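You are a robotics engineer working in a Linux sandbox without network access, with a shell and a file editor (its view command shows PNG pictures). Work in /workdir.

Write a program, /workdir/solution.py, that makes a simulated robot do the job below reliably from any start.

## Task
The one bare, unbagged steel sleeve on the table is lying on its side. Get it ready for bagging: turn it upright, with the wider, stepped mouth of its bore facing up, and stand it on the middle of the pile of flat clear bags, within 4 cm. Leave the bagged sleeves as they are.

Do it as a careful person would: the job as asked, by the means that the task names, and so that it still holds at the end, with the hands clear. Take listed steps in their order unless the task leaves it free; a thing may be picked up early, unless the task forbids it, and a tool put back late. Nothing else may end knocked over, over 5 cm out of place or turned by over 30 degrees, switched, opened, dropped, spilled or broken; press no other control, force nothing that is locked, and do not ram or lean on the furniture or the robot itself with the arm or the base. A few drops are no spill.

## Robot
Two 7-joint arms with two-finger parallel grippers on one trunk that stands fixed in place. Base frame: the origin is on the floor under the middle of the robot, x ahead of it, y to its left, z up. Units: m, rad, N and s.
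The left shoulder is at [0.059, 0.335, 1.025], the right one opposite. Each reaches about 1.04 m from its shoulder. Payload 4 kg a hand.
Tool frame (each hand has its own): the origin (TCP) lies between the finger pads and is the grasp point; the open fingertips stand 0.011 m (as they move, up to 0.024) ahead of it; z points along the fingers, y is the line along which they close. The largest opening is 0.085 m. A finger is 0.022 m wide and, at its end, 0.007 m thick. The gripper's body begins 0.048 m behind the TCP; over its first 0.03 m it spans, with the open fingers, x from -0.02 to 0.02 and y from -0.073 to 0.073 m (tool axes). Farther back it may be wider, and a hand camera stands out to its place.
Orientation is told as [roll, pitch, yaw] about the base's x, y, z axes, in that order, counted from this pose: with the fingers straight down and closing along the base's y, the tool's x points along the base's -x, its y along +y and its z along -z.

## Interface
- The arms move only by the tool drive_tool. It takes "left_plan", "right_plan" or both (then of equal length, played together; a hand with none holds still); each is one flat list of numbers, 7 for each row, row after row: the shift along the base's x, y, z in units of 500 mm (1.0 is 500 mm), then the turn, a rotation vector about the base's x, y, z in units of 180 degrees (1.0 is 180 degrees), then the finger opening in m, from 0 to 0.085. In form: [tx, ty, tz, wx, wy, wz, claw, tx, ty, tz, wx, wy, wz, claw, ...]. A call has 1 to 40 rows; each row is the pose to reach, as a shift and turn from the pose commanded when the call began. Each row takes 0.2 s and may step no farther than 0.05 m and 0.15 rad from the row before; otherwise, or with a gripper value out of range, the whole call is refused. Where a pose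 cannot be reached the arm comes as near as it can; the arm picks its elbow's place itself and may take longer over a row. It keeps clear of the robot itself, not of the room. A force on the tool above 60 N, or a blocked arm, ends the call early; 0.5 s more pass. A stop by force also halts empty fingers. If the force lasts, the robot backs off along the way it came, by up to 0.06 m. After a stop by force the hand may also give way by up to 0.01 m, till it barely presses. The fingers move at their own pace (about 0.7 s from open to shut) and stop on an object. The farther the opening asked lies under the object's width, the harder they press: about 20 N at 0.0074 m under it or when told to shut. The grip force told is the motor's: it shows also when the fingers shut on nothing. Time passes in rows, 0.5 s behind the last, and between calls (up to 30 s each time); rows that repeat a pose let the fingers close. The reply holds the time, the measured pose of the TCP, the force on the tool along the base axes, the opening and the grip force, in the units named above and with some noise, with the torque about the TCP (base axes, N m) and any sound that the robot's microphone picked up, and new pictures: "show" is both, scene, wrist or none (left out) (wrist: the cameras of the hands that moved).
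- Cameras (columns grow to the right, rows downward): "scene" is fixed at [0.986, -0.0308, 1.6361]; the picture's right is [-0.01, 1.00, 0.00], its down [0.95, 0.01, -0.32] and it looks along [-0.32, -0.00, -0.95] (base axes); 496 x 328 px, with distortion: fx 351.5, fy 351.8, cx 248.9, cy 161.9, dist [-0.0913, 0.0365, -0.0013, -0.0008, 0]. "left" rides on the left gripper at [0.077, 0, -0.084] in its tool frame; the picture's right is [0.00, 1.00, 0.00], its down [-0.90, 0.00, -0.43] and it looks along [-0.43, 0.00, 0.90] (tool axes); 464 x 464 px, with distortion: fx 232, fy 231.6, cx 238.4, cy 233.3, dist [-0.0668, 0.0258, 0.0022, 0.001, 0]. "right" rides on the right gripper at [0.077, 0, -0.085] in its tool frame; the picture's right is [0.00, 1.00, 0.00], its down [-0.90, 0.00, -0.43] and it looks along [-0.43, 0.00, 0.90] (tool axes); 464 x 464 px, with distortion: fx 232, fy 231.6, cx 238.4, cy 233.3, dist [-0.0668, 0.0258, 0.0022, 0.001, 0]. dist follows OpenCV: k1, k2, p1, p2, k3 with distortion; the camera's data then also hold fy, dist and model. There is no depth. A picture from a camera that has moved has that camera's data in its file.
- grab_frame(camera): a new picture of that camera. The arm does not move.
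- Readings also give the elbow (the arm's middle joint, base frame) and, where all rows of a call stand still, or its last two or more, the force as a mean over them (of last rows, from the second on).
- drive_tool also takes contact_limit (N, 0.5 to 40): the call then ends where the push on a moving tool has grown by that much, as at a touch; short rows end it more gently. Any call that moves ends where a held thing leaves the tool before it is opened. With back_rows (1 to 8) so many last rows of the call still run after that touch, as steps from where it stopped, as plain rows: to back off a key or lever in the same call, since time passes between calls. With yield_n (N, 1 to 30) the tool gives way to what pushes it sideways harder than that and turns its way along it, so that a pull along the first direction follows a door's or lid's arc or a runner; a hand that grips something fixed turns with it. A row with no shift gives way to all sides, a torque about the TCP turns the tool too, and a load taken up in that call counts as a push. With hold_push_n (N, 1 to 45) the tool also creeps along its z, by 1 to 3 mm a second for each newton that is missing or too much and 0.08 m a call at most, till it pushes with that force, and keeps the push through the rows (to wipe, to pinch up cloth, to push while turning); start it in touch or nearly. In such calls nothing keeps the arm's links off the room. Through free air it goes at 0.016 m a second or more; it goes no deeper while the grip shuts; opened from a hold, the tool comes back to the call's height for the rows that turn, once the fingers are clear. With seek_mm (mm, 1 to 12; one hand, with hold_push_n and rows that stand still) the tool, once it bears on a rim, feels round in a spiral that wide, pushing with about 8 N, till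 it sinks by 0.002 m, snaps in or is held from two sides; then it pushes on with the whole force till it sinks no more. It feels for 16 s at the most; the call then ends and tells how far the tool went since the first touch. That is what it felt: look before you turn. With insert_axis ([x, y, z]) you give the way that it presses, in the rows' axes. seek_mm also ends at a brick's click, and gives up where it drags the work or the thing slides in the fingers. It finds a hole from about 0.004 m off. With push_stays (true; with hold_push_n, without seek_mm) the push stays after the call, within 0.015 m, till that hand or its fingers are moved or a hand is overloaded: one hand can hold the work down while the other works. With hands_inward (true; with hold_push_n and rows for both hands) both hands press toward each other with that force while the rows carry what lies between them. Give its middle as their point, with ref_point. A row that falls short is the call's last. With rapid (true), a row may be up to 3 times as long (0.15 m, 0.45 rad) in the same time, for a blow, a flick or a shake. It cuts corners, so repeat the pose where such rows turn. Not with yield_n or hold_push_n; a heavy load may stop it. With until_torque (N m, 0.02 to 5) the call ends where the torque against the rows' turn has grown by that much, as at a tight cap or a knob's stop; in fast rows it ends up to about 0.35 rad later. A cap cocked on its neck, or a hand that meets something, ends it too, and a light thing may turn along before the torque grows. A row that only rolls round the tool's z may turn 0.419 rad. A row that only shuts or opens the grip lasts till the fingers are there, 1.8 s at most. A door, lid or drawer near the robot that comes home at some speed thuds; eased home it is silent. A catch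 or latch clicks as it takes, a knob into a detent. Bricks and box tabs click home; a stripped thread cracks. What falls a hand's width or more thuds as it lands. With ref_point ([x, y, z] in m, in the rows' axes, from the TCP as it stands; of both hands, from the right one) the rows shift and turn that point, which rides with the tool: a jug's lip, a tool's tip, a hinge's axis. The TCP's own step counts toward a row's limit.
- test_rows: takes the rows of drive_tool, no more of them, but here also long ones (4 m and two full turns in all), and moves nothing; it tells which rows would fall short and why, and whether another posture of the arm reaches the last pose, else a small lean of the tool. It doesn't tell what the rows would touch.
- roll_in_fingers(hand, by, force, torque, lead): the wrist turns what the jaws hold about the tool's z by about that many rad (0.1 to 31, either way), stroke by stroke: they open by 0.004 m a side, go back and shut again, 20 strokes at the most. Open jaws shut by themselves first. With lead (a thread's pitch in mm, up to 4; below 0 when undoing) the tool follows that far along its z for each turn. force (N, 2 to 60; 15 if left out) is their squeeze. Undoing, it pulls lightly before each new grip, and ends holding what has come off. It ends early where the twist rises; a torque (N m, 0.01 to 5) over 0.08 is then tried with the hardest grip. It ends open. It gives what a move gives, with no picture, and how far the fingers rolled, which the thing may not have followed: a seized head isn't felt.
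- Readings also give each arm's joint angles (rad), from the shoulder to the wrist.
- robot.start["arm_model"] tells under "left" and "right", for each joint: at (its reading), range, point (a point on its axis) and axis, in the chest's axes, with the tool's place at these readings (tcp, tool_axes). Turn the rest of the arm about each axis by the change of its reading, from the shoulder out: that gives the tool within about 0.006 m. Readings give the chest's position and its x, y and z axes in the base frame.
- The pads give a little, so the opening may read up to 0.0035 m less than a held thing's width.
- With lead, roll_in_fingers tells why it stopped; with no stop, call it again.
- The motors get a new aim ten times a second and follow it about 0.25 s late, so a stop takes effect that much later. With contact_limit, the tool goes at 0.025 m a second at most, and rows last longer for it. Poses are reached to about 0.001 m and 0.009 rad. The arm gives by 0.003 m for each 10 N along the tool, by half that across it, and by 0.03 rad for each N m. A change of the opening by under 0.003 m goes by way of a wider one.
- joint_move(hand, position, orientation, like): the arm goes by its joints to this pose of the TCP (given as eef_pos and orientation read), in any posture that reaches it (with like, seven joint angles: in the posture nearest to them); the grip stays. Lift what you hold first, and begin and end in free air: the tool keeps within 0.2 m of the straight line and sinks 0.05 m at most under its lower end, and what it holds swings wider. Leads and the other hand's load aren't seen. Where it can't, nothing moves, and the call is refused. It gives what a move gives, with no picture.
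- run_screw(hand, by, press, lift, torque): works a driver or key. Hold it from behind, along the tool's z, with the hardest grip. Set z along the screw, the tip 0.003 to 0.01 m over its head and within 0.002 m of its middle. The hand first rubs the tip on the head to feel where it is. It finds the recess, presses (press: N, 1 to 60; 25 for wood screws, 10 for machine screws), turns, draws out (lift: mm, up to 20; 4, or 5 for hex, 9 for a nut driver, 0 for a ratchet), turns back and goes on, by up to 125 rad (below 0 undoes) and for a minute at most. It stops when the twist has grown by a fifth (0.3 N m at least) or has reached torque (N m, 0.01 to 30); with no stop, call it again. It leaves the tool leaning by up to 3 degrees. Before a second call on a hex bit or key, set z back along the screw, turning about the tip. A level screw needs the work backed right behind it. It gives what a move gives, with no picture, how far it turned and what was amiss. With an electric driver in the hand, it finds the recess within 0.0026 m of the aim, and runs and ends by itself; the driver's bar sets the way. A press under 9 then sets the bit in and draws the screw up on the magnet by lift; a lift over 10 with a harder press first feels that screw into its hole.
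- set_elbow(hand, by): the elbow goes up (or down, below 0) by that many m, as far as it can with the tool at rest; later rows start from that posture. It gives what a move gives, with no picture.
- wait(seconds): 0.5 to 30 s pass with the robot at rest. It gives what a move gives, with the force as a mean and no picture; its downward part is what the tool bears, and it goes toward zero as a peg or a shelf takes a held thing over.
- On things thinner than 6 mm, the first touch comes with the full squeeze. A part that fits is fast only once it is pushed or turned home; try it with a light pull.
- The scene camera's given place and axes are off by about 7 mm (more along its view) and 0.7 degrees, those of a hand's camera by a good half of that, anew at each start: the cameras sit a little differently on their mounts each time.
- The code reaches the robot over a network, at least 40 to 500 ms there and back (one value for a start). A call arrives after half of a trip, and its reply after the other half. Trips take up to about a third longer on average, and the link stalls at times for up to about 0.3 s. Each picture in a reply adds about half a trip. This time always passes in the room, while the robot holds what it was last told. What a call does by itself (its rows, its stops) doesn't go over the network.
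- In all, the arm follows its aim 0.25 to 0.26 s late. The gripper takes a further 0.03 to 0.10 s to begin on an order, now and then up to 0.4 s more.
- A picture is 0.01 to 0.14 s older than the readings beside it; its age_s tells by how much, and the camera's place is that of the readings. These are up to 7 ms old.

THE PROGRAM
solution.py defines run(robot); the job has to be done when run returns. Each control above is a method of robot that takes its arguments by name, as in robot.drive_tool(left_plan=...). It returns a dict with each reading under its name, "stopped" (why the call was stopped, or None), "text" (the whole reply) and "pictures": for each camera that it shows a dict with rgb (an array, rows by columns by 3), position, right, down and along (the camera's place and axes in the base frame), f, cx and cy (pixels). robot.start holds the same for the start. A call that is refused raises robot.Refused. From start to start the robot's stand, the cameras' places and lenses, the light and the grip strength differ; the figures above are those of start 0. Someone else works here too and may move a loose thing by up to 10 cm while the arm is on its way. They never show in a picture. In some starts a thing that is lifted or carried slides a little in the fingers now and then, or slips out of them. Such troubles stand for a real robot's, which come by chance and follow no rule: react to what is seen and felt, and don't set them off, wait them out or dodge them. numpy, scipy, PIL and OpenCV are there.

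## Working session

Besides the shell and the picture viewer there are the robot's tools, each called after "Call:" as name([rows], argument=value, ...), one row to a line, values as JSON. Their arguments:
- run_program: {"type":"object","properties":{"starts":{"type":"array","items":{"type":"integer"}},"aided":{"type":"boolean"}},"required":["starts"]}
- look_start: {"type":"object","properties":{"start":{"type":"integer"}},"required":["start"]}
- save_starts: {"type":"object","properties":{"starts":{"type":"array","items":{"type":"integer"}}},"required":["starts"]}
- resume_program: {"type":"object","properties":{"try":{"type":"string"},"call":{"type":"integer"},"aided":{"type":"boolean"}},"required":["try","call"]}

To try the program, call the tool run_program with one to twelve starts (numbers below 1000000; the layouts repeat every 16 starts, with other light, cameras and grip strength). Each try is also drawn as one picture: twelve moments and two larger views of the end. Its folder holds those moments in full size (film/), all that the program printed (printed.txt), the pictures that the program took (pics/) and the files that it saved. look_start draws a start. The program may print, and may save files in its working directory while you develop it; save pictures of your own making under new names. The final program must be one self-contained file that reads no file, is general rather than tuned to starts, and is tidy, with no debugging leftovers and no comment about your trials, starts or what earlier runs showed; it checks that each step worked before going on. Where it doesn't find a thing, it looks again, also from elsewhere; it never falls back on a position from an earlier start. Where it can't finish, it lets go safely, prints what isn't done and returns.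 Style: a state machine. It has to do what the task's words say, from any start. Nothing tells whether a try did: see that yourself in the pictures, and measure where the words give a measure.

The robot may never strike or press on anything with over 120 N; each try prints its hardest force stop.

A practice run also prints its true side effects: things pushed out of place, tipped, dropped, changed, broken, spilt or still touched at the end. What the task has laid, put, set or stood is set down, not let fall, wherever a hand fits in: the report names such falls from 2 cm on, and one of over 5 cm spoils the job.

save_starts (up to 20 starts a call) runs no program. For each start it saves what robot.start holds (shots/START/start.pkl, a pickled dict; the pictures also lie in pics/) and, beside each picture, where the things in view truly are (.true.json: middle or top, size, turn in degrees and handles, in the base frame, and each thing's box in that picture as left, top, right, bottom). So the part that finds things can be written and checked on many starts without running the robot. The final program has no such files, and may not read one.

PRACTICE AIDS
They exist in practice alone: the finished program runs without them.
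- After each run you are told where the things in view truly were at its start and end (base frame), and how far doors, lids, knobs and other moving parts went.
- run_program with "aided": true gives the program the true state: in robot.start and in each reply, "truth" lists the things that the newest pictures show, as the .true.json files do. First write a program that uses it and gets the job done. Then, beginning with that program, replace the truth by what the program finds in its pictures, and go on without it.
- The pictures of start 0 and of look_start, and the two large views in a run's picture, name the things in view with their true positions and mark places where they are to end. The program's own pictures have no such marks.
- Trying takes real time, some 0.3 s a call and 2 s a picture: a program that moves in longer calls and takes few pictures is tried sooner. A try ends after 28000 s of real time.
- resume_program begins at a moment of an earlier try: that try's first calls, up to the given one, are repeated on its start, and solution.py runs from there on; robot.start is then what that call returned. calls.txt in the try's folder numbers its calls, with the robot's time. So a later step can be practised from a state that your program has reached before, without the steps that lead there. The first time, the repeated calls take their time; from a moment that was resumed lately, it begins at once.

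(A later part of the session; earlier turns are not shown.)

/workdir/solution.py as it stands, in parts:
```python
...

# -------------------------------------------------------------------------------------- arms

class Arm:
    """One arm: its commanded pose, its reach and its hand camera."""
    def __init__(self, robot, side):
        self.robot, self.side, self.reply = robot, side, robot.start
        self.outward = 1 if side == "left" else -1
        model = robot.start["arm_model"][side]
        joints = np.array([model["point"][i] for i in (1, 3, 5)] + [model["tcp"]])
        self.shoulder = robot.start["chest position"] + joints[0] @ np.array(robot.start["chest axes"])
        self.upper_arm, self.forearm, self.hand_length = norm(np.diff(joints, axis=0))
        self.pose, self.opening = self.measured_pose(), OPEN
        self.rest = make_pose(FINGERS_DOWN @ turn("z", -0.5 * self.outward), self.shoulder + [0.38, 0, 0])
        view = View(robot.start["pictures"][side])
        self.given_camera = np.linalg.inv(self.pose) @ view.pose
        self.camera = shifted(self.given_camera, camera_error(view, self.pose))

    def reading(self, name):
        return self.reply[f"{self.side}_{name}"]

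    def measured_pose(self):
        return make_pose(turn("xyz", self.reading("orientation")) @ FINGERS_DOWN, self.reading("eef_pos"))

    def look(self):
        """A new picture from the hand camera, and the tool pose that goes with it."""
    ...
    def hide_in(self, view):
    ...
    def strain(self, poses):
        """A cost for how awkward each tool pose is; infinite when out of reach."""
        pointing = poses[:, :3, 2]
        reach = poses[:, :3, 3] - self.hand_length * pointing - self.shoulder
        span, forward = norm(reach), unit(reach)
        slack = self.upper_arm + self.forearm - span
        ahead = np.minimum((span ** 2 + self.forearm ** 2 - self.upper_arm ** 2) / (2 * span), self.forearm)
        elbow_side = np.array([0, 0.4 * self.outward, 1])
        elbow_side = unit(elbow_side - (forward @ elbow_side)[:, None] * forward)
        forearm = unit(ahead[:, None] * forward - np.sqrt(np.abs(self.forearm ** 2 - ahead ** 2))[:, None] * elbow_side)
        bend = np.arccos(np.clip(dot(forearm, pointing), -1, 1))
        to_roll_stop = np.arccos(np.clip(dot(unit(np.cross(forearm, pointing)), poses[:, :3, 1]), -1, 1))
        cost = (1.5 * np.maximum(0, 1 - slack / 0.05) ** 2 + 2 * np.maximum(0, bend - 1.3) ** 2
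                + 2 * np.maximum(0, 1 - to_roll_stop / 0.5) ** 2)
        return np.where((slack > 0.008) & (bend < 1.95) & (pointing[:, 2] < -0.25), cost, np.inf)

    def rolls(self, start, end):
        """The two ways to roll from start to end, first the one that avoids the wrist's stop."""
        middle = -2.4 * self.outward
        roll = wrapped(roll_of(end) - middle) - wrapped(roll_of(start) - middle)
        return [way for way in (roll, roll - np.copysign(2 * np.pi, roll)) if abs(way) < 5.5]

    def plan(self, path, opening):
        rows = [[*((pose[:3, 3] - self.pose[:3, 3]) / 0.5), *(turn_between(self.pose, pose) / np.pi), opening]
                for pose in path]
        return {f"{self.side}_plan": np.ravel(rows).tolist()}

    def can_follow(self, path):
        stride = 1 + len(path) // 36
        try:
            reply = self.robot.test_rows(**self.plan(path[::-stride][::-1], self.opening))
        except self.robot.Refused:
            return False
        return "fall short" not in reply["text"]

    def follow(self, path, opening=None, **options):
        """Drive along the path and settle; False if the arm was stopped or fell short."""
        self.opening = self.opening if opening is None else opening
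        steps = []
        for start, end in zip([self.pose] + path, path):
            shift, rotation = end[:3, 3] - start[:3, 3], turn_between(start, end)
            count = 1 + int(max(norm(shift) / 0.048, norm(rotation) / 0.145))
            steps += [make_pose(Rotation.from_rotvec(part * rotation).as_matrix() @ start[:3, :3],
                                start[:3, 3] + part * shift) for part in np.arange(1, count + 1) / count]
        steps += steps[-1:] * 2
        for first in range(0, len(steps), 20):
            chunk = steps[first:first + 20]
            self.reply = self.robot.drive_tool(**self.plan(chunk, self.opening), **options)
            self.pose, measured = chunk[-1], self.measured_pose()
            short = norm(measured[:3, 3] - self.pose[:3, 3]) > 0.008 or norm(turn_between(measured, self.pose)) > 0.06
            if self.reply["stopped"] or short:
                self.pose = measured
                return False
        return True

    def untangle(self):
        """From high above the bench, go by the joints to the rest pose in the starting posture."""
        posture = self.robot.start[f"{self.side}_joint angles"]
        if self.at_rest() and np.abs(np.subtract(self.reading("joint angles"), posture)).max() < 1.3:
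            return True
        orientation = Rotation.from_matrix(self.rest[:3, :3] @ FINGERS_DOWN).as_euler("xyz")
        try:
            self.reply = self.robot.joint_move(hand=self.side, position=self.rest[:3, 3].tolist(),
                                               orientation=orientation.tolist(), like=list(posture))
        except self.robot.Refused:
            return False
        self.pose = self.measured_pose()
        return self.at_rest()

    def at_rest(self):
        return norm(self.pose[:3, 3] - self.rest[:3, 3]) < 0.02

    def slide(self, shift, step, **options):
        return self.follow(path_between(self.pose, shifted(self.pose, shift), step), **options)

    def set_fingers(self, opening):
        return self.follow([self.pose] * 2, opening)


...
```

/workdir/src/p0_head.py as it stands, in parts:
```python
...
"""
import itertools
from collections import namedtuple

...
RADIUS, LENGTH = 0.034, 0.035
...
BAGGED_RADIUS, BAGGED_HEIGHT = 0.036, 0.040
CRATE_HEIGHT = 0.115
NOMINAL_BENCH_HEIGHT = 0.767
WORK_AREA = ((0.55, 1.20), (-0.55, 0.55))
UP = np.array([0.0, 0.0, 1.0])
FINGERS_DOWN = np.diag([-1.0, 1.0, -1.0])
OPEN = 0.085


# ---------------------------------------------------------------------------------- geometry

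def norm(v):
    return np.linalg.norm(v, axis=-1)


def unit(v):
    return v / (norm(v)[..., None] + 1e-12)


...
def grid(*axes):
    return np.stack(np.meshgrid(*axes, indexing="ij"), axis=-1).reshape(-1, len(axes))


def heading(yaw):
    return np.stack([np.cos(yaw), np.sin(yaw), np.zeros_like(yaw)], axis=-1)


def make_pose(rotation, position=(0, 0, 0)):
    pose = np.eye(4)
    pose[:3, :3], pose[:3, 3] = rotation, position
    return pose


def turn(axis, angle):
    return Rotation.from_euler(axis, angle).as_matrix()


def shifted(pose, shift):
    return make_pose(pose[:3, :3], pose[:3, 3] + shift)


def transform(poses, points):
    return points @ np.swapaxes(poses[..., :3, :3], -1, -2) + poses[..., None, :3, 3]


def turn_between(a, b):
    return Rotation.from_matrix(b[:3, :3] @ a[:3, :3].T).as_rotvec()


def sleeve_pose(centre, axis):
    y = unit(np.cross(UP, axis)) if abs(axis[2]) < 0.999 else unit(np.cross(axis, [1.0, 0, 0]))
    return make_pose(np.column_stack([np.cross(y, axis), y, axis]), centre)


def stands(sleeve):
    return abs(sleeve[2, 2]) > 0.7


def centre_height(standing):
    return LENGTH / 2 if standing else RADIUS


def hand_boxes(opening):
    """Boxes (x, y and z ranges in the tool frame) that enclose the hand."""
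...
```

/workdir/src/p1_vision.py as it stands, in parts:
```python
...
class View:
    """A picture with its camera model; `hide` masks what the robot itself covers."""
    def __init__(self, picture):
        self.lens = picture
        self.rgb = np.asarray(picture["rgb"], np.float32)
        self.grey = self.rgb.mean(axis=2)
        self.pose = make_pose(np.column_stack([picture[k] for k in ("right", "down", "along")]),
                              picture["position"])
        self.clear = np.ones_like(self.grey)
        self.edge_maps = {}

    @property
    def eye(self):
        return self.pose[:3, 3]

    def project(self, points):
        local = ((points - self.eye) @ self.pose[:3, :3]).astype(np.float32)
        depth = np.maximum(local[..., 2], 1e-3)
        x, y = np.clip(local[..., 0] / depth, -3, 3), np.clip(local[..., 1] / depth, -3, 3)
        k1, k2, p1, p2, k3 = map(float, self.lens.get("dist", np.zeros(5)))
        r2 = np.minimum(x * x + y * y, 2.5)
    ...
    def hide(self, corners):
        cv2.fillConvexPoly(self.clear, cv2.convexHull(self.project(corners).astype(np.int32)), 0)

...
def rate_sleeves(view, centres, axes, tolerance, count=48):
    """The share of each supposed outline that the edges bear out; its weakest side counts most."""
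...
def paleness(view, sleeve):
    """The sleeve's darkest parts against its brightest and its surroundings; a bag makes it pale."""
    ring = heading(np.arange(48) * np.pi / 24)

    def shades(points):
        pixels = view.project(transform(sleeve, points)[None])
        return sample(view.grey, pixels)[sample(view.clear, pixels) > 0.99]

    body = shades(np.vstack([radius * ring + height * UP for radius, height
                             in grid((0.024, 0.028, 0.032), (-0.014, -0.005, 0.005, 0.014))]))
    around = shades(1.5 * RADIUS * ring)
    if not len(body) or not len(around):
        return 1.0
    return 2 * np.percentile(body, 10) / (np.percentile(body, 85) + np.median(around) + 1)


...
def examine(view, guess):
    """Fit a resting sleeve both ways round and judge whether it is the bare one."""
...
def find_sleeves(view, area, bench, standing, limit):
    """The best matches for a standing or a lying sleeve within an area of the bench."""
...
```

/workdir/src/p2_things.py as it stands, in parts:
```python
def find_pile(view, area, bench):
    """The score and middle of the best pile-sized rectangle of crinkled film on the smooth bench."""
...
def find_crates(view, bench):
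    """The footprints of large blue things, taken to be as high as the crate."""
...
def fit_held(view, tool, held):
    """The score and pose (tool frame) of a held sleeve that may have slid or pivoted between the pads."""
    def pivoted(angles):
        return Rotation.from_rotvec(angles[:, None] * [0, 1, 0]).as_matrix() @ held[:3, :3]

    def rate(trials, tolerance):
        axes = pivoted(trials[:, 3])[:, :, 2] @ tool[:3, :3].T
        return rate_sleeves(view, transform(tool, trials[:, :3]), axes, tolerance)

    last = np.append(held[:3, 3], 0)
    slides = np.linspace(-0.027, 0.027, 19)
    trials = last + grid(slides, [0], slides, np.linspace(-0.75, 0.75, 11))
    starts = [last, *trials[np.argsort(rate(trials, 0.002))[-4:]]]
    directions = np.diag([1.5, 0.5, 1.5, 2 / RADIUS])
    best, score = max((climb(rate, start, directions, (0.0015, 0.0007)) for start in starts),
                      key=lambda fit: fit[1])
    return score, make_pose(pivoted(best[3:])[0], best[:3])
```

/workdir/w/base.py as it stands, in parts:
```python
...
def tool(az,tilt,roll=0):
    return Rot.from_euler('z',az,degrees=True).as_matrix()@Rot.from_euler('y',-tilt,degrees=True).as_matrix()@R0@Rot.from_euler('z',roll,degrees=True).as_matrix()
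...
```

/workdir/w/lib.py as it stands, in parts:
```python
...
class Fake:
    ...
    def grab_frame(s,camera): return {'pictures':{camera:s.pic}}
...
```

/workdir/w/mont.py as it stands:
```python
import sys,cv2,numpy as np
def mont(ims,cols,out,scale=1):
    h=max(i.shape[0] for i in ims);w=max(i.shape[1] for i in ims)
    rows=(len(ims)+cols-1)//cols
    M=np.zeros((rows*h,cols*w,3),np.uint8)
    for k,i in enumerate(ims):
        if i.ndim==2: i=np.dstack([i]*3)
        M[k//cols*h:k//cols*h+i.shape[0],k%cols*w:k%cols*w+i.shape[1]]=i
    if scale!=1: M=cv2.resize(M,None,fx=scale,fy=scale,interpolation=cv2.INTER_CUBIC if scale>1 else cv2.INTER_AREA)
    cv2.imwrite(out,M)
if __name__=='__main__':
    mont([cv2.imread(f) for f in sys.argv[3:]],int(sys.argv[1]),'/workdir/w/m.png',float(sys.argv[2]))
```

```bash
cd /workdir && python3 - <<'EOF'
s=open('src/p2_things.py').read()
s=s.replace("return rate_sleeves(view, transform(tool, trials[:, :3]), axes, tolerance)","return rate_sleeves(view, transform(tool, trials[:, :3]), axes, tolerance) - 0.15 * np.abs(trials[:, 3])")
s=s.replace("""    return score, make_pose(pivoted(best[3:])[0], best[:3])
""","""    pivot_is_plain = score > 0.45 and abs(best[3]) > 0.15
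    return score, make_pose(pivoted(best[3:] * pivot_is_plain)[0], best[:3])
""")
open('src/p2_things.py','w').write(s)
EOF
cat > src/p3_plan.py <<'EOF'
# ---------------------------------------------------------------------------------- planning

Obstacle = namedtuple("Obstacle", "sides height")           # an upright convex prism on the bench
Grip = namedtuple("Grip", "pose width opening")             # pose: the sleeve in the tool frame
Transfer = namedtuple("Transfer", "cost arm grip pick place")

SPINS = np.array([make_pose(turn("z", angle)) for angle in np.radians(np.arange(0, 360, 7.5))])
# Across the diameter, the fingers reach deep past a lying sleeve but stay short of a standing one's foot.
GRIPS = [Grip(make_pose(turn("y", angle), 0.007 * turn("y", 2 * angle)[:, 2]), 2 * RADIUS, OPEN)
         for angle in np.radians(np.arange(0, 360, 5))]
GRIPS += [Grip(make_pose(turn("x", angle), (0, 0, 0.026)), LENGTH, LENGTH + 0.025)
          for angle in (-np.pi / 2, np.pi / 2)]
REGRIP_COST = 6.0


def prism(footprint, height):
    return Obstacle(ConvexHull(footprint[:, :2]).equations, height)


def outside(obstacle, points):
    return (points[..., :2] @ obstacle.sides[:, :2].T + obstacle.sides[:, 2]).max(axis=-1)


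def sleeve_points(pose):
    return transform(pose, np.vstack([circle(RADIUS) + way * UP * LENGTH / 2 for way in (-1, 1)]))


@functools.lru_cache()
def hand_points(*openings):
    boxes = {box for opening in openings for box in hand_boxes(opening)}
    return np.vstack([grid(*[np.linspace(a, b, 2 + int(abs(b - a) / 0.035)) for a, b in box])
                      for box in boxes])


class Room(namedtuple("Room", "bench obstacles")):
    """The height of the bench and what stands on it."""

    def gaps(self, poses, points):
        """For each pose, the least gap from the points it carries to the bench, and to an obstacle."""
        points = transform(poses, points)
        height = points[..., 2] - self.bench
        gap = np.ones_like(height)
        for obstacle in self.obstacles:
            if outside(obstacle, poses[..., :3, 3]).min() < 0.22:
                low = height < obstacle.height + 0.05
                gap[low] = np.minimum(gap[low], np.maximum(outside(obstacle, points[low]),
                                                           height[low] - obstacle.height))
        return height.min(axis=-1), gap.min(axis=-1)

    def clearance(self, poses, points):
        return np.minimum(*self.gaps(poses, points))

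    def raised(self, path, points, margin):
        """The path lifted just enough, and smoothly, for the points to keep a margin."""
        poses, lift = np.array(path), np.zeros(len(path))
        for _ in range(80):
            tight = self.clearance(poses, points) < margin
            if not tight.any():
                break
            lift += 0.002 * tight
            poses[tight, 2, 3] += 0.002
        order = np.arange(len(path))
        lift = (lift - 0.008 * np.abs(order[:, None] - order)).max(axis=1)
        return [shifted(pose, UP * height) for pose, height in zip(path, lift)]


def hold_options(arms, sleeve, grip, room):
    """All tool poses that hold a resting sleeve with this grip, and their cost for each arm."""
    poses = sleeve @ SPINS @ np.linalg.inv(grip.pose)
    costs = np.array([arm.strain(poses) for arm in arms]) + 4 * np.abs(poses[:, 2, 1])
    usable = np.isfinite(costs).any(axis=0)
    if usable.any():
        over_bench, to_obstacle = room.gaps(poses[usable], hand_points(grip.opening, grip.width))
        costs[:, usable] += np.where((over_bench > 0) & (to_obstacle > 0.001),
                                     shortfall(over_bench, 0.006) + 3 * shortfall(to_obstacle, 0.015), np.inf)
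    return poses, costs


def best_holds(arms, sleeve, room):
    """The cheapest tool pose and its cost, indexed [grip, arm]."""
    options = [hold_options(arms, sleeve, grip, room) for grip in GRIPS]
    return (np.array([poses[costs.argmin(axis=1)] for poses, costs in options]),
            np.array([costs.min(axis=1) for _, costs in options]))


def plan_transfers(arms, sleeve, goals, rests, room):
    """Pick-and-place moves that lead to a goal, directly or by way of rests; cheapest first.

    `goals` pairs each upright pose with a cost; `rests` are lying poses for gripping anew.
    """
    picks, pick_costs = best_holds(arms, sleeve, room)
    seen_edge_on = np.array([grip.pose[0, 2] * grip.pose[2, 2] > -0.1 for grip in GRIPS])
    pick_costs = pick_costs + 0.7 * seen_edge_on[:, None]
    targets = [pose for pose, _ in goals] + rests
    places, costs = map(np.array, zip(*(best_holds(arms, pose, room) for pose in targets)))
    remaining = np.array([cost for _, cost in goals] + [np.inf] * len(rests))
    for _ in range(3):
        onward = (costs + remaining[:, None, None]).min(axis=0)
        remaining[len(goals):] = REGRIP_COST + (costs + onward).min(axis=(1, 2))[len(goals):]
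    totals = pick_costs + costs + remaining[:, None, None]
    transfers = [Transfer(totals[t, g, a], arms[a], GRIPS[g], picks[g, a], places[t, g, a])
                 for t, g, a in np.argwhere(np.isfinite(totals))]
    return sorted(transfers, key=lambda transfer: transfer.cost)


def lean(direction):
    """The tool's axes when it leans from straight down to `direction` without rolling."""
    axis = np.cross(-UP, direction)
    return Rotation.from_rotvec(unit(axis) * np.arctan2(norm(axis), -direction[2])).as_matrix() @ FINGERS_DOWN


def roll_of(pose):
    rolled = lean(pose[:3, 2]).T @ pose[:3, :3]
    return np.arctan2(rolled[1, 0], rolled[0, 0])


def roll_between(start, end, about=0.0):
    """The roll that leads from start to end, counted the way that is nearest to `about`."""
    return about + wrapped(roll_of(end) - roll_of(start) - about)


def pose_between(start, end, roll, part):
    blend = start + part * (end - start)
    return make_pose(lean(unit(blend[:3, 2])) @ turn("z", roll_of(start) + part * roll), blend[:3, 3])


def path_between(start, end, step, roll=0.0):
    """Eased poses from start to end, at most `step` apart, that roll by about `roll`."""
    roll, change = roll_between(start, end, roll), end - start
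    count = 1 + int(1.35 * max(norm(change[:3, 3]) / step, (abs(roll) + 1.3 * norm(change[:3, 2])) / 0.14))
    parts = np.arange(1, count + 1) / count
    parts -= 0.35 * np.sin(2 * np.pi * parts) / (2 * np.pi)
    return [pose_between(start, end, roll, part) for part in parts]


def viewpoints(arms, target, axis, used_eyes, room):
    """Arms and tool poses that see the target from somewhere new, into a mouth on `axis`; best first."""
    options = []
    angles = grid(np.radians(np.arange(-75, 76, 15)), np.radians(np.arange(10, 71, 10)),
                  np.radians(np.arange(0, 360, 20)))
    rotations = [lean(np.sin(tilt) * heading(yaw) - np.cos(tilt) * UP) @ turn("z", roll)
                 for yaw, tilt, roll in angles]
    for arm in arms:
        focus = transform(arm.camera, np.array([[0, -0.045, 0.26]]))[0]
        poses = np.array([make_pose(rotation, target - rotation @ focus) for rotation in rotations])
        eyes = (poses @ arm.camera)[:, :3, 3]
        sight = unit(target - eyes)
        costs = arm.strain(poses) + 8 * (sight[:, 2] + 0.78) ** 2 + 6 * shortfall(np.abs(sight @ axis), 0.75)
        costs += 0.15 * Rotation.from_matrix(poses[:, :3, :3] @ arm.pose[:3, :3].T).magnitude()
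        costs += 2 * norm(poses[:, :3, 3] - arm.pose[:3, 3])
        costs += sum(6 * shortfall(norm(eyes - eye), 0.2) for eye in used_eyes)
        over_bench, to_obstacle = room.gaps(poses, hand_points(OPEN))
        usable = np.isfinite(costs) & (over_bench > 2 * RADIUS + 0.015) & (to_obstacle > 0.03)
        options += [(cost, arm, pose) for cost, pose in zip(costs[usable], poses[usable])]
    return [option[1:] for option in sorted(options, key=lambda option: option[0])]


EOF
python3 - <<'EOF'
old=open('/workdir/w/src_old/p3_plan.py').read()
a=old[old.index('# -------------------------------------------------------------------------------------- arms'):]
a=a.replace("""        cost = (1.5 * np.maximum(0, 1 - slack / 0.05) ** 2 + 2 * np.maximum(0, bend - 1.3) ** 2
                + 2 * np.maximum(0, 1 - to_roll_stop / 0.5) ** 2)
""","""        cost = 1.5 * shortfall(slack, 0.05) + shortfall(2 - bend, 0.7) + 2 * shortfall(to_roll_stop, 0.5)
""")
a=a.replace("""            self.pose, measured = chunk[-1], self.measured_pose()
            short = norm(measured[:3, 3] - self.pose[:3, 3]) > 0.008 or norm(turn_between(measured, self.pose)) > 0.06
            if self.reply["stopped"] or short:
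                self.pose = measured
                return False
""","""            if self.reply["stopped"] or not alike(self.pose, chunk[-1], 0.008, 0.06):
                return False
""")
a=a.replace("self.pose, self.opening = self.measured_pose(), OPEN","self.opening = OPEN")
a=a.replace("    def measured_pose(self):","    @property\n    def pose(self):").replace("        self.pose = self.measured_pose()\n","").replace("self.measured_pose()","self.pose")
a=a.replace("""        rows = [[*((pose[:3, 3] - self.pose[:3, 3]) / 0.5), *(turn_between(self.pose, pose) / np.pi), opening]
                for pose in path]
""","""        start = self.pose
        rows = [[*((pose - start)[:3, 3] / 0.5), *(turn_between(start, pose) / np.pi), opening] for pose in path]
""")
open('/workdir/src/p4_arm.py','w').write(a)
s=open('/workdir/src/p0_head.py').read()
s=s.replace("import itertools","import functools\nimport itertools")
s=s.replace('''def make_pose(''','''def circle(radius, count=24):
    return radius * heading(np.arange(count) * 2 * np.pi / count)


def area_around(point, reach):
    return [(value - reach, value + reach) for value in point[:2]]


def wrapped(angle):
    return (angle + np.pi) % (2 * np.pi) - np.pi


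def shortfall(value, wanted):
    return np.maximum(0, 1 - value / wanted) ** 2


def make_pose(''')
s=s.replace('''def sleeve_pose(''','''def alike(a, b, distance, angle):
    return norm((a - b)[:3, 3]) < distance and norm(turn_between(a, b)) < angle


def backed_off(tool):
    return shifted(tool, -STAND_OFF * tool[:3, 2])


def sleeve_pose(''')
s=s.replace("OPEN = 0.085\n","""OPEN = 0.085
STAND_OFF = 0.07            # the hand comes in and leaves along its fingers by this much
CARRY_GAP = 0.012           # the heavy sleeve is carried low over the bench
""")
open('/workdir/src/p0_head.py','w').write(s)
s=open('/workdir/src/p1_vision.py').read()
s=s.replace("ring = heading(np.arange(48) * np.pi / 24)","ring = circle(1, 48)")
open('/workdir/src/p1_vision.py','w').write(s)
EOF
cat > src/p5_job.py <<'EOF'
# ----------------------------------------------------------------------------- state machine

class Job:
    """Each state is a method that returns the next one; `VISITS` bounds how often it may run."""

    VISITS = {"survey": 6, "inspect": 30, "plan": 16, "grip": 10, "carry": 80, "set_down": 14}

    def __init__(self, robot):
        self.robot = robot
        self.arms = [Arm(robot, side) for side in ("left", "right")]
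        self.arm = self.arms[0]
        self.bench_heights = [NOMINAL_BENCH_HEIGHT]
        self.pile, self.crates, self.bagged = None, [], []
        self.sleeve = None                      # its pose when last seen or held
        self.leads, self.used_eyes = [], []     # where to look next, and where from it was tried
        self.transfer = self.route = None
        self.roll_left = 0.0
        self.held = None                        # the sleeve in the tool frame while it is gripped
        self.placed_off_middle = None           # how far from the pile's middle it was meant to stand
        self.trouble = "the sleeve was not found"

    def run(self):
        state, visits = self.survey, Counter()
        while state is not None:
            name = state.__name__
            visits[name] += 1
            if visits[name] > self.VISITS.get(name, np.inf):
                state = self.give_up
                continue
            try:
                state = state()
            except self.robot.Refused as refusal:
                print(f"The robot refused a move: {refusal}")
                state = None if state in (self.give_up, self.finish) else self.give_up

    # What is known of the bench.

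    @property
    def bench(self):
        return float(np.median(self.bench_heights))

    def resting(self, place, axis):
        return sleeve_pose(np.array([*place[:2], self.bench + centre_height(abs(axis[2]) > 0.7)]), axis)

    def room(self, with_sleeve=False):
        obstacles = [prism(footprint, CRATE_HEIGHT) for footprint in self.crates]
        obstacles += [prism(pose[:3, 3] + circle(BAGGED_RADIUS, 16), BAGGED_HEIGHT) for pose in self.bagged]
        if with_sleeve and self.sleeve is not None:
            points = sleeve_points(self.sleeve)
            obstacles.append(prism(points, np.ptp(points[:, 2])))
        return Room(self.bench, obstacles)

    def sightings(self, view, area, limit):
        found = [sighting for standing in (False, True)
                 for sighting in find_sleeves(view, area, self.bench, standing, limit * (1 + standing))]
        crates = [prism(footprint, CRATE_HEIGHT) for footprint in self.crates]
        return [s for s in found if all(outside(crate, s.pose[:3, 3]) > 0 for crate in crates)]

    def note_bagged(self, view, sightings, bare):
        """Remember the standing sleeves other than the bare one, and mask them all in the view."""
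        seen = [s.pose for s in sorted(sightings, key=lambda s: -s.outline) if stands(s.pose) and s.outline > 0.25]
        known, self.bagged = self.bagged, []
        for pose in seen + known:
            if all(norm((pose - other)[:2, 3]) > 0.045 for other in self.bagged + bare):
                self.bagged.append(pose)
        for pose in self.bagged + bare:
            view.hide(sleeve_points(pose))

    def note_pile(self, view, area):
        score, middle = find_pile(view, area, self.bench)
        if score > 0.42:
            self.pile = middle

    def observe(self, expected):
        """Look with the working hand about the expected pose; the bare sleeve's sighting, or None."""
        view, _ = self.arm.look()
        self.used_eyes.append(view.eye)
        sightings = self.sightings(view, area_around(expected[:3, 3], 0.2), 4) + [examine(view, expected)]
        best = max(sightings, key=lambda sighting: sighting.bareness)
        if best.bareness < 0.56:
            return None
        centre, axis = best.pose[:3, 3], best.pose[:3, 2]
        if best.mouth_known and best.outline > 0.45:
            self.bench_heights.append(centre[2] - centre_height(stands(best.pose)))
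        self.sleeve = self.resting(centre, axis)
        self.note_bagged(view, sightings, [best.pose])
        self.note_pile(view, WORK_AREA if self.pile is None else area_around(self.pile, 0.13))
        return best

    def is_ready(self):
        return (self.placed_off_middle is not None and self.sleeve[2, 2] > 0.7
                and norm(self.sleeve[:2, 3] - self.pile) < self.placed_off_middle + 0.015)

    # Moves that several states share.

    def free_routes(self, arm, end):
        """Paths for the empty hand, over whatever is in the way."""
        room = self.room(with_sleeve=True)
        return [room.raised(path_between(arm.pose, end, 0.045, roll), hand_points(OPEN), 0.02) + [end]
                for roll in arm.rolls(arm.pose, end)]

    def travel(self, arm, end):
        route = next(filter(arm.can_follow, self.free_routes(arm, end)), None)
        return route is not None and arm.follow(route, OPEN)

    def park(self, arm):
        if not arm.at_rest() and not self.travel(arm, arm.rest):
            arm.slide(UP * max(0, self.bench + 0.15 - arm.pose[2, 3]), 0.03)
            arm.slide(arm.rest[:3, 3] - arm.pose[:3, 3], 0.045)
        if arm.pose[2, 3] > self.bench + 0.2:
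            arm.untangle()

    def work_with(self, arm):
        self.arm = arm
        for other in self.arms:
            if other is not arm and not other.at_rest():
                self.park(other)

    def carry_path(self, start, end, roll, held):
        points = np.vstack([hand_points(self.transfer.grip.width), sleeve_points(held)])
        return self.room().raised([start] + path_between(start, end, 0.02, roll), points, CARRY_GAP)

    def is_holding(self):
        return (-0.005 < self.arm.reading("opening") - self.transfer.grip.width < 0.003
                and self.arm.reading("finger_force") > 5)

    def let_go(self):
        """Open the fingers and draw the hand back along them; False if either failed."""
        arm, opening = self.arm, self.transfer.grip.opening
        if self.held is not None:
            self.sleeve, self.held = arm.pose @ self.held, None
        for _ in range(3):
            arm.set_fingers(opening)
            if arm.reading("opening") > opening - 0.003:
                return arm.follow(path_between(arm.pose, backed_off(arm.pose), 0.015))
        return False

    def lower(self):
        """Ease the held sleeve down until it bears on something; its height over the bench then."""
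        def height():
            return sleeve_points(self.arm.pose @ self.held)[:, 2].min() - self.bench

        self.arm.slide(-UP * (max(height(), 0) + 0.012), 0.002, contact_limit=5)
        return height()

    # The states.

    def survey(self):
        """Find the pile, the obstacles and likely sleeves with the scene camera."""
        if self.used_eyes:
            for arm in self.arms:
                self.park(arm)
        view = View(self.robot.grab_frame(camera="scene")["pictures"]["scene"])
        for arm in self.arms:
            arm.hide_in(view)
        self.crates, self.bagged = find_crates(view, self.bench), []
        self.note_pile(view, WORK_AREA)
        near = np.mean(WORK_AREA, axis=1) if self.pile is None else self.pile
        sightings = sorted(self.sightings(view, WORK_AREA, 7),
                           key=lambda s: 0.6 * norm(s.pose[:2, 3] - near) - s.bareness)
        likely = [s.pose for s in sightings[:1] if s.bareness > 0.45]
        self.note_bagged(view, sightings, likely)
        sweep = [self.resting(near + [0, side], UP) for side in (0, -0.25, 0.2)]
        self.leads = likely + sweep
        return self.inspect

    def inspect(self):
        """Take a hand camera to the next lead."""
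        if not self.leads:
            return self.survey
        lead = self.leads[0]
        options = viewpoints(self.arms, lead[:3, 3], lead[:3, 2], self.used_eyes, self.room(with_sleeve=True))
        for arm, pose in options[:60:4]:
            self.work_with(arm)
            if self.travel(arm, pose):
                return self.judge
        return self.survey

    def judge(self):
        """See from where the hand is how the sleeve lies, and what is left to do."""
        sighting = self.observe(self.leads.pop(0))
        if sighting is None:
            self.trouble = "the bare sleeve was not found"
            return self.inspect
        if self.pile is None:
            self.trouble = "the pile of bags was not found"
            return self.inspect
        self.leads = [self.sleeve]
        if not sighting.mouth_known:
            self.trouble = "the stepped mouth could not be made out"
            return self.inspect
        self.used_eyes = self.used_eyes[-1:]
        return self.finish if self.is_ready() else self.plan

    def plan(self):
        """Choose the cheapest pick and place that the arm can really follow."""
        self.trouble = "no safe grip on the sleeve is in reach"
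        room = self.room()
        offsets = np.vstack([circle(0, 1), circle(0.012, 6), circle(0.022, 8)])[:, :2]
        goals = [(self.resting(self.pile + offset, UP), 3e4 * offset @ offset) for offset in offsets]
        spot = max(self.pile + grid((-0.04, 0, 0.04), (0, -0.05, 0.05)),
                   key=lambda place: min([outside(obstacle, place) for obstacle in room.obstacles] + [0.1]))
        rests = [self.resting(spot, axis) for axis in circle(1)]
        out_of_reach = []
        for transfer in plan_transfers(self.arms, self.sleeve, goals, rests, room):
            arm, pick, place = transfer.arm, transfer.pick, transfer.place
            if any(arm is other and alike(pose, failed, 0.03, 0.08)
                   for other, failed in out_of_reach for pose in (pick, place)):
                continue
            if len(out_of_reach) > 40:
                break
            self.work_with(arm)
            self.transfer = transfer
            routes = [route for route in self.free_routes(arm, backed_off(pick)) if arm.can_follow(route + [pick])]
            for route, roll in itertools.product(routes, arm.rolls(pick, place)):
                if arm.can_follow(route + self.carry_path(pick, place, roll, transfer.grip.pose) + [place]):
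                    self.route, self.roll_left = route, roll
                    return self.approach
            out_of_reach.append((arm, place if routes else pick))
        return self.survey

    def approach(self):
        """Go close, make sure that the sleeve is still there, and ease the fingers round it."""
        self.trouble = "the hand could not get round the sleeve"
        _, arm, grip, pick, place = self.transfer
        planned, pile = self.sleeve, self.pile
        if not arm.follow(self.route, grip.opening):
            return self.inspect
        sighting = self.observe(planned)
        self.leads = [self.sleeve]
        if sighting is None or norm((self.sleeve - planned)[:2, 3]) > 0.02:
            return self.inspect
        if not sighting.mouth_known:
            self.sleeve = planned
        pick = self.sleeve @ np.linalg.inv(planned) @ pick
        blocked = self.room().gaps(np.array([pick, place]), hand_points(grip.opening))[1].min() < -0.003
        if blocked or not alike(self.sleeve, planned, 0.02, 0.15) or norm(self.pile - pile) > 0.012:
            return self.plan
        if (arm.follow([backed_off(pick)])
                and arm.slide(pick[:3, 3] - arm.pose[:3, 3], 0.01, contact_limit=8)):
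            return self.grip
        return self.recover

    def grip(self):
        """Shut the fingers, and check from their opening that they have the sleeve."""
        self.trouble = "the sleeve could not be held"
        self.placed_off_middle = None
        self.arm.set_fingers(self.transfer.grip.width - 0.02)
        if not self.is_holding():
            return self.recover
        self.held = self.transfer.grip.pose
        self.arm.slide(UP * CARRY_GAP, 0.005)
        return self.carry

    def carry(self):
        """See how the sleeve sits in the fingers, and take it one stage nearer to its place."""
        if not self.is_holding():
            return self.recover
        _, arm, grip, _, place = self.transfer
        score, held = fit_held(*arm.look(), self.held)
        if score > 0.28 and not alike(held, self.held, 0.004, 0.1):
            self.held = held
        target = place @ grip.pose
        end = shifted(target @ np.linalg.inv(self.held), UP * CARRY_GAP)
        start = arm.pose
        roll = roll_between(start, end, self.roll_left)
        if abs(roll) < 0.1 and alike(shifted(start, UP * (end - start)[2, 3]), end, 0.006, 0.07):
            return self.set_down
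        part = 1 / np.ceil(max(abs(roll) / 2.0, norm((end - start)[:3, 3]) / 0.12))
        path = self.carry_path(start, pose_between(start, end, roll, part), part * roll, self.held)
        if not arm.follow(path) and not arm.reply["stopped"]:
            return self.set_down
        self.roll_left = roll - roll_between(start, arm.pose)
        return self.carry

    def set_down(self):
        """Lower the sleeve until the bench takes its weight."""
        self.trouble = "the sleeve could not be set down"
        self.lower()
        if not self.is_holding():
            return self.recover
        return self.release if self.arm.reply["stopped"] else self.set_down

    def release(self):
        """Let go, and have the result judged."""
        target = self.transfer.place @ self.transfer.grip.pose
        if not self.let_go():
            return self.recover
        self.placed_off_middle = min(norm(target[:2, 3] - self.pile), 0.02)
        self.leads = [target] * 2
        return self.judge

    def recover(self):
        """After a touch, a missed grip or a slip: free the hand and look for the sleeve again."""
        self.let_go()
        self.leads = [self.resting(self.sleeve[:3, 3], UP)]
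        return self.inspect

    def finish(self):
        self.park(self.arm)
        print("Done: the sleeve stands on the middle of the pile, stepped mouth up.")

    def give_up(self):
        print(f"Not done: the sleeve is not known to stand mouth up on the pile's middle; {self.trouble}.")
        if self.held is not None:
            self.lower()
            self.let_go()
        self.park(self.arm)


def run(robot):
    Job(robot).run()
EOF
sed -i 's/from collections import namedtuple/from collections import Counter, namedtuple/' src/p0_head.py
cat > w/trace.py <<'EOF'


import pickle, sys, time, traceback
np.set_printoptions(precision=3, suppress=True, linewidth=200)
LOG=[]
def _d(P): return '%s a/t/r %s'%(P[:3,3].round(3),np.degrees([np.arctan2(P[1,2],P[0,2]),np.arccos(np.clip(-P[2,2],-1,1)),roll_of(P)]).round())
def _wrap(name):
    f=getattr(Job,name)
    @functools.wraps(f)
    def g(s):
        n=f(s); a=s.arm; x=''
        if name in('survey','judge','approach'): x='pile %s bench %.4f bagged %d crates %d'%(s.pile,s.bench,len(s.bagged),len(s.crates))
        if name=='survey': x+=' lead %s %s'%(s.leads[0][:3,3],s.leads[0][:3,2])
        if name=='plan' and s.transfer: t=s.transfer; x='cost %.2f ax %s pick %s place %s roll %.2f'%(t.cost,t.grip.pose[:3,2].round(2),_d(t.pick),_d(t.place),s.roll_left)
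        if name in('inspect','carry','set_down','recover','grip'): x=_d(a.pose)+' op %.4f F %s j7 %.2f'%(a.reading('opening'),a.reading('ft_force'),a.reading('joint angles')[6])
        print('[%.0f] %s(%s)->%s %s %s'%(a.reply['time_s'],name,a.side[0],n and n.__name__,x,a.reply.get('stopped') or ''),flush=True)
        return n
    setattr(Job,name,g)
for _n in 'survey inspect judge plan approach grip carry set_down release recover finish give_up'.split(): _wrap(_n)
_obs=Job.observe
def _o(s,e):
    b=_obs(s,e); print('    saw',b and ('%.2f %.2f %s'%b[:3],b.pose[:3,3],b.pose[:3,2])); return b
Job.observe=_o
_fh=fit_held
def fit_held(v,t,h):
    r=_fh(v,t,h); print('    held %.2f'%r[0],((r[1]-h)[:3,3]*1e3).round(1),np.degrees(turn_between(h,r[1])[1]).round(1)); return r
_cf=Arm.can_follow
def _c(a,p):
    r=_cf(a,p)
    if not r: print('    cannot',a.side,_d(p[-1]))
    return r
Arm.can_follow=_c
_fo=Arm.follow
def _f(a,p,*x,**k):
    r=_fo(a,p,*x,**k)
    if not r and 'contact_limit' not in k: print('    short',a.side,_d(p[-1]),'at',_d(a.pose),a.reply['stopped'],a.reading('joint angles'))
    if 'sound' in a.reply['text'].lower() or 'thud' in a.reply['text'].lower(): print('    SOUND',[l for l in a.reply['text'].splitlines() if 'sound' in l.lower() or 'thud' in l.lower()])
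    return r
Arm.follow=_f
_lk=Arm.look
def _l(a):
    v,t=_lk(a); LOG.append(dict(cam=a.side,pic=v.lens,pose=v.pose,clear=v.clear>0,tool=t)); return v,t
Arm.look=_l
def prepare(job): pass
def run(robot):
    out=sys.stdout; sys.stdout=open('out.txt','w')
    try:
        job=Job(robot); prepare(job); job.run()
    except Exception: traceback.print_exc(file=sys.stdout); print('CRASH',file=out)
    finally:
        pickle.dump(LOG,open('log.pkl','wb')); sys.stdout.flush(); sys.stdout=out
EOF
cat src/p[0-9]_*.py w/trace.py > solution.py && python3 -c "import solution" && rm -rf __pycache__; python3 -m pyflakes solution.py 2>/dev/null | head
```

```text
(no output)
```

Call:
run_program(starts=[100,101,102])

```text
start 100: the program ran to its end; ended at 74 s after 39 calls; force stops 0; side effects: none; picture: runs/008_start100/film.png
truly, at the start (base frame, m): bare steel sleeve middle [0.868, 0.059, 0.802], turned -103.0 degrees; pile of clear bags top [0.872, 0.088, 0.768], turned -96.0 degrees; bagged steel sleeve middle [0.885, 0.341, 0.804], turned -160.0 degrees
truly, at the end (base frame, m): bare steel sleeve middle [0.868, 0.081, 0.786], turned 140.0 degrees; pile of clear bags top [0.872, 0.088, 0.768], turned -96.0 degrees; counter's clear key middle [0.753, -0.428, 0.794], slid to -0.0 (shut 0.0, open 0.002); counter's plus key middle [0.753, -0.462, 0.794], slid to -0.0 (shut 0.0, open 0.002); piece counter middle [0.775, -0.445, 0.779], turned -90.0 degrees
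truly, parts that move: counter's clear key slides from 0 (shut) to 2 (open) mm: -0 at the start, -0 to -0 on the way, -0 at the end; counter's plus key slides from 0 (shut) to 2 (open) mm: -0 at the start, -0 to -0 on the way, -0 at the end

start 101: the program ran to its end; ended at 60 s after 26 calls; force stops 0; side effects: none; picture: runs/008_start101/film.png
truly, at the start (base frame, m): bare steel sleeve middle [0.818, 0.009, 0.802], turned -103.0 degrees; pile of clear bags top [0.822, 0.038, 0.768], turned -96.0 degrees; bagged steel sleeve middle [0.822, 0.326, 0.804], turned -160.0 degrees; bagged steel sleeve middle [0.834, 0.291, 0.804], turned -160.0 degrees; bagged steel sleeve middle [0.809, 0.36, 0.804], turned -128.0 degrees; bagged steel sleeve middle [0.796, 0.394, 0.804], turned -160.0 degrees; bagged steel sleeve middle [0.784, 0.429, 0.804], turned 20.0 degrees; bagged steel sleeve middle [0.841, 0.118, 0.785], turned -90.0 degrees; bagged steel sleeve middle [0.771, 0.463, 0.804], turned 52.0 degrees; flat clear bag middle [0.823, 0.039, 0.766]; flat clear bag middle [0.82, 0.017, 0.768]; bagged steel sleeve middle [0.758, 0.497, 0.804], turned -160.0 degrees; flat clear bag middle [0.818, 0.006, 0.767]; counter's clear key middle [0.703, -0.478, 0.794], slid to -0.0 (shut 0.0, open 0.002); bagged steel sleeve middle [0.888, 0.351, 0.804], turned -160.0 degrees
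truly, at the end (base frame, m): bare steel sleeve middle [0.827, 0.024, 0.786], turned 149.0 degrees; pile of clear bags top [0.822, 0.038, 0.768], turned -96.0 degrees; counter's clear key middle [0.703, -0.478, 0.794], slid to -0.0 (shut 0.0, open 0.002); counter's plus key middle [0.703, -0.512, 0.794], slid to -0.0 (shut 0.0, open 0.002); piece counter middle [0.725, -0.495, 0.779], turned -90.0 degrees; bagged steel sleeve middle [0.771, 0.463, 0.804], turned 52.0 degrees; bagged steel sleeve middle [0.784, 0.429, 0.804], turned 20.0 degrees; bagged steel sleeve middle [0.758, 0.497, 0.804], turned -160.0 degrees; bagged steel sleeve middle [0.796, 0.394, 0.804], turned -160.0 degrees; bagged steel sleeve middle [0.809, 0.36, 0.804], turned -128.0 degrees; bagged steel sleeve middle [0.822, 0.326, 0.804], turned -160.0 degrees
truly, parts that move: counter's clear key slides from 0 (shut) to 2 (open) mm: -0 at the start, -0 to -0 on the way, -0 at the end; counter's plus key slides from 0 (shut) to 2 (open) mm: -0 at the start, -0 to -0 on the way, -0 at the end

start 102: the program ran to its end; ended at 69 s after 28 calls; force stops 0; side effects: none; picture: runs/008_start102/film.png
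truly, at the start (base frame, m): bare steel sleeve middle [0.868, 0.009, 0.802], turned -103.0 degrees; pile of clear bags top [0.872, 0.038, 0.768], turned -96.0 degrees; counter's clear key middle [0.753, -0.478, 0.794], slid to -0.0 (shut 0.0, open 0.002); counter's plus key middle [0.753, -0.512, 0.794], slid to -0.0 (shut 0.0, open 0.002)
truly, at the end (base frame, m): bare steel sleeve middle [0.862, 0.025, 0.786], turned 131.0 degrees; pile of clear bags top [0.872, 0.038, 0.768], turned -96.0 degrees; counter's clear key middle [0.753, -0.478, 0.794], slid to -0.0 (shut 0.0, open 0.002); counter's plus key middle [0.753, -0.512, 0.794], slid to -0.0 (shut 0.0, open 0.002); piece counter middle [0.775, -0.495, 0.779], turned -90.0 degrees
truly, parts that move: counter's clear key slides from 0 (shut) to 2 (open) mm: -0 at the start, -0 to -0 on the way, -0 at the end; counter's plus key slides from 0 (shut) to 2 (open) mm: -0 at the start, -0 to -0 on the way, -0 at the end
```

```bash
cd /workdir && cat runs/008_start100/out.txt runs/008_start101/out.txt | cut -c1-190; grep plan runs/008_start102/out.txt; ls runs/008_start100 runs/008_start100/pics
```

```text
[0] survey(l)->inspect pile [0.878 0.078] bench 0.7670 bagged 11 crates 1 lead [0.874 0.059 0.801] [ 0.973 -0.231  0.   ] 
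[16] inspect(l)->judge [0.799 0.08  0.95 ] a/t/r [-15.  30.  -0.] op 0.0851 F [0.5, 0.2, 0.3] j7 2.28 
    saw ('0.79 0.55 True', array([0.868, 0.059, 0.802]), array([-0.978,  0.209,  0.   ]))
[16] judge(l)->plan pile [0.868 0.081] bench 0.7673 bagged 11 crates 1 
    cannot left [0.873 0.083 0.789] a/t/r [ 30.  55. 150.]
    cannot left [0.873 0.083 0.789] a/t/r [ 30.  55. 150.]
    cannot left [0.873 0.084 0.788] a/t/r [ 30.  60. 150.]
    cannot left [0.873 0.084 0.788] a/t/r [ 30.  60. 150.]
    cannot left [0.873 0.083 0.789] a/t/r [ 30.  50. 150.]
    cannot left [0.873 0.083 0.789] a/t/r [ 30.  50. 150.]
[12] plan(r)->approach cost 2.02 ax [ 0.71  0.   -0.71] pick [0.863 0.061 0.796] a/t/r [-5. 45. 15.] place [0.872 0.084 0.79 ] a/t/r [ 38.  45. 142.] roll 2.22 
    saw ('0.64 0.59 True', array([0.868, 0.058, 0.802]), array([-0.969,  0.247,  0.   ]))
[39] approach(r)->grip pile [0.868 0.081] bench 0.7676 bagged 12 crates 1 
[43] grip(r)->carry [0.862 0.058 0.801] a/t/r [-7. 45. 17.] op 0.0676 F [0.3, 0.4, -3.0] j7 1.81 
    held 0.60 [-0.4  0.3 -0.1] 0.0
[47] carry(r)->carry [0.868 0.072 0.833] a/t/r [14. 43. 80.] op 0.0676 F [0.1, -0.3, -3.6] j7 0.88 
    held 0.57 [-0.1  0.4 -0.3] 0.0
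[52] carry(r)->carry [0.872 0.083 0.826] a/t/r [ 37.  45. 142.] op 0.0676 F [-0.7, -1.2, -3.5] j7 0.25 
    held 0.65 [ 0.5  0.4 -0.6] 0.0
[52] carry(r)->set_down [0.872 0.083 0.826] a/t/r [ 37.  45. 142.] op 0.0676 F [-0.7, -1.2, -3.5] j7 0.25 
[59] set_down(r)->release [0.872 0.084 0.79 ] a/t/r [ 38.  45. 142.] op 0.0676 F [0.0, 0.9, -0.5] j7 0.26 stopped in row 7 (right hand): the force on the tool changed by as much as was asked
[64] release(r)->judge  
    saw ('0.92 0.77 True', array([0.867, 0.082, 0.782]), array([0., 0., 1.]))
[64] judge(r)->finish pile [0.868 0.081] bench 0.7673 bagged 12 crates 1 
Done: the sleeve stands on the middle of the pile, stepped mouth up.
[74] finish(r)->None  
[0] survey(l)->inspect pile [0.829 0.025] bench 0.7670 bagged 2 crates 1 lead [0.825 0.006 0.801] [-0.976  0.216  0.   ] 
[13] inspect(r)->judge [0.745 0.004 0.943] a/t/r [-0. 30. 20.] op 0.0853 F [-0.4, 1.0, 0.5] j7 1.90 
    saw ('0.64 0.45 True', array([0.817, 0.008, 0.804]), array([-0.983,  0.184,  0.   ]))
[13] judge(r)->plan pile [0.829 0.025] bench 0.7670 bagged 3 crates 1 
[13] plan(r)->approach cost 0.53 ax [ 0.64  0.   -0.77] pick [0.812 0.009 0.797] a/t/r [-11.  50.  11.] place [0.831 0.028 0.79 ] a/t/r [ 52.  40. 128.] roll 2.04 
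    saw ('0.61 0.55 False', array([0.817, 0.009, 0.803]), array([-0.98 ,  0.201,  0.   ]))
[29] approach(r)->grip pile [0.829 0.025] bench 0.7670 bagged 3 crates 1 
[33] grip(r)->carry [0.813 0.01  0.808] a/t/r [-11.  50.  11.] op 0.0678 F [-0.4, 0.4, -4.0] j7 1.45 
    held 0.49 [-2.3  0.1 -1.1] 0.0
[38] carry(r)->carry [0.822 0.018 0.822] a/t/r [18. 40. 69.] op 0.0678 F [-0.1, -0.1, -3.9] j7 0.96 
    held 0.45 [-2.  -0.8 -1.1] 0.0
[43] carry(r)->carry [0.83  0.03  0.805] a/t/r [ 53.  40. 127.] op 0.0678 F [-0.7, 0.3, -3.1] j7 0.63 
    held 0.50 [-2.   0.2 -0.6] 0.0
[43] carry(r)->set_down [0.83  0.03  0.805] a/t/r [ 53.  40. 127.] op 0.0678 F [-0.7, 0.3, -3.1] j7 0.63 
[46] set_down(r)->release [0.829 0.028 0.792] a/t/r [ 52.  40. 127.] op 0.0678 F [-0.5, 0.4, -0.6] j7 0.64 stopped in row 12 (right hand): the force on the tool changed by as much as was ask
[50] release(r)->judge  
    saw ('0.82 0.73 True', array([0.826, 0.023, 0.783]), array([0., 0., 1.]))
[50] judge(r)->finish pile [0.829 0.025] bench 0.7662 bagged 3 crates 1 
Done: the sleeve stands on the middle of the pile, stepped mouth up.
[60] finish(r)->None  
[16] judge(r)->plan pile [0.867 0.028] bench 0.7681 bagged 8 crates 2 
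[16] plan(r)->approach cost 0.92 ax [ 0.64  0.   -0.77] pick [0.859 0.01  0.798] a/t/r [-12.  50.  12.] place [0.871 0.03  0.791] a/t/r [ 38.  40. 142.] roll 2.28 
runs/008_start100:
calls.txt
film
film.png
log.pkl
out.txt
pics
printed.txt
solution.py

runs/008_start100/pics:
000_left.json
000_left.png
000_right.json
000_right.png
000_scene.json
000_scene.png
001_scene.json
001_scene.png
008_left.json
008_left.png
027_right.json
027_right.png
033_right.json
033_right.png
036_right.json
036_right.png
038_right.json
038_right.png
045_right.json
045_right.png
```

View /workdir/runs/008_start100/film.png

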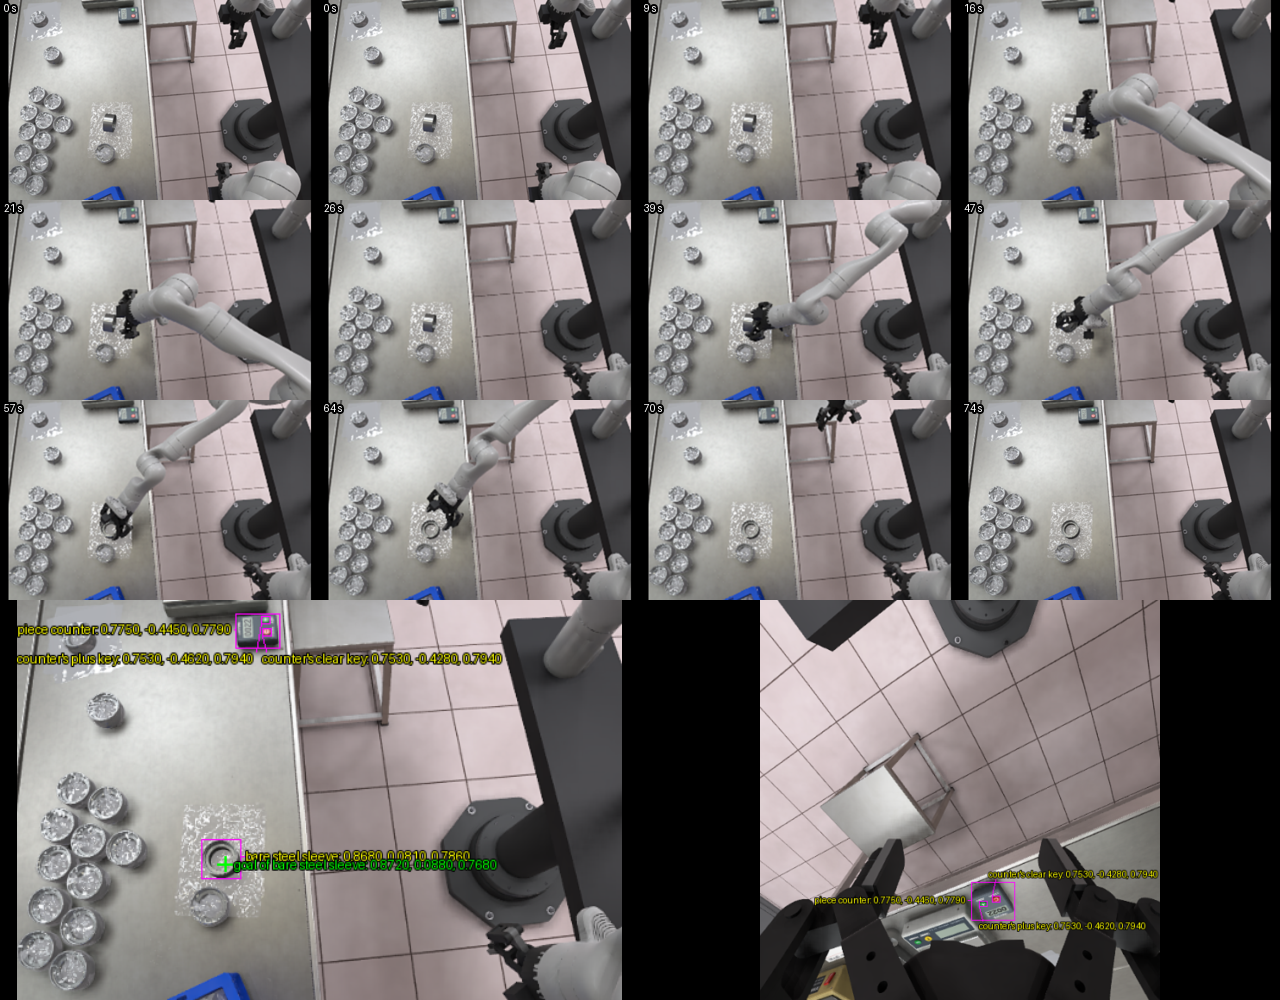

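```bash
cd /workdir && python3 w/mont.py 4 0.9 $(ls runs/008_start101/pics/*.png | tail -n 6 | sed -n '1,3p;6p') $(ls runs/008_start102/pics/*.png | tail -n 6| sed -n '1,3p;6p'); grep -A1 -E "saw|held" runs/008_start102/out.txt | cut -c1-150
```

```text
    saw ('0.81 0.56 True', array([0.864, 0.008, 0.803]), array([-0.978,  0.209,  0.   ]))
[16] judge(r)->plan pile [0.867 0.028] bench 0.7681 bagged 8 crates 2 
--
    saw ('0.74 0.69 True', array([0.867, 0.009, 0.802]), array([-0.976,  0.216,  0.   ]))
[32] approach(r)->grip pile [0.867 0.028] bench 0.7677 bagged 9 crates 2 
--
    held 0.63 [-2.3 -0.4  1.6] 0.0
[40] carry(r)->carry [0.867 0.019 0.826] a/t/r [10. 42. 78.] op 0.0676 F [-0.2, -0.6, -3.9] j7 0.67 
    held 0.55 [-19.2  -0.4  19.6] -13.9
[46] carry(r)->carry [0.866 0.027 0.832] a/t/r [ 38.  54. 142.] op 0.0676 F [-0.2, 0.0, -3.3] j7 -0.40 
    held 0.56 [ 5.9  0.5 -4.5] 0.0
[46] carry(r)->set_down [0.866 0.027 0.832] a/t/r [ 38.  54. 142.] op 0.0676 F [-0.2, 0.0, -3.3] j7 -0.40 
--
    saw ('0.92 0.77 True', array([0.863, 0.025, 0.785]), array([0., 0., 1.]))
[58] judge(r)->finish pile [0.875 0.027] bench 0.7677 bagged 9 crates 2 
```

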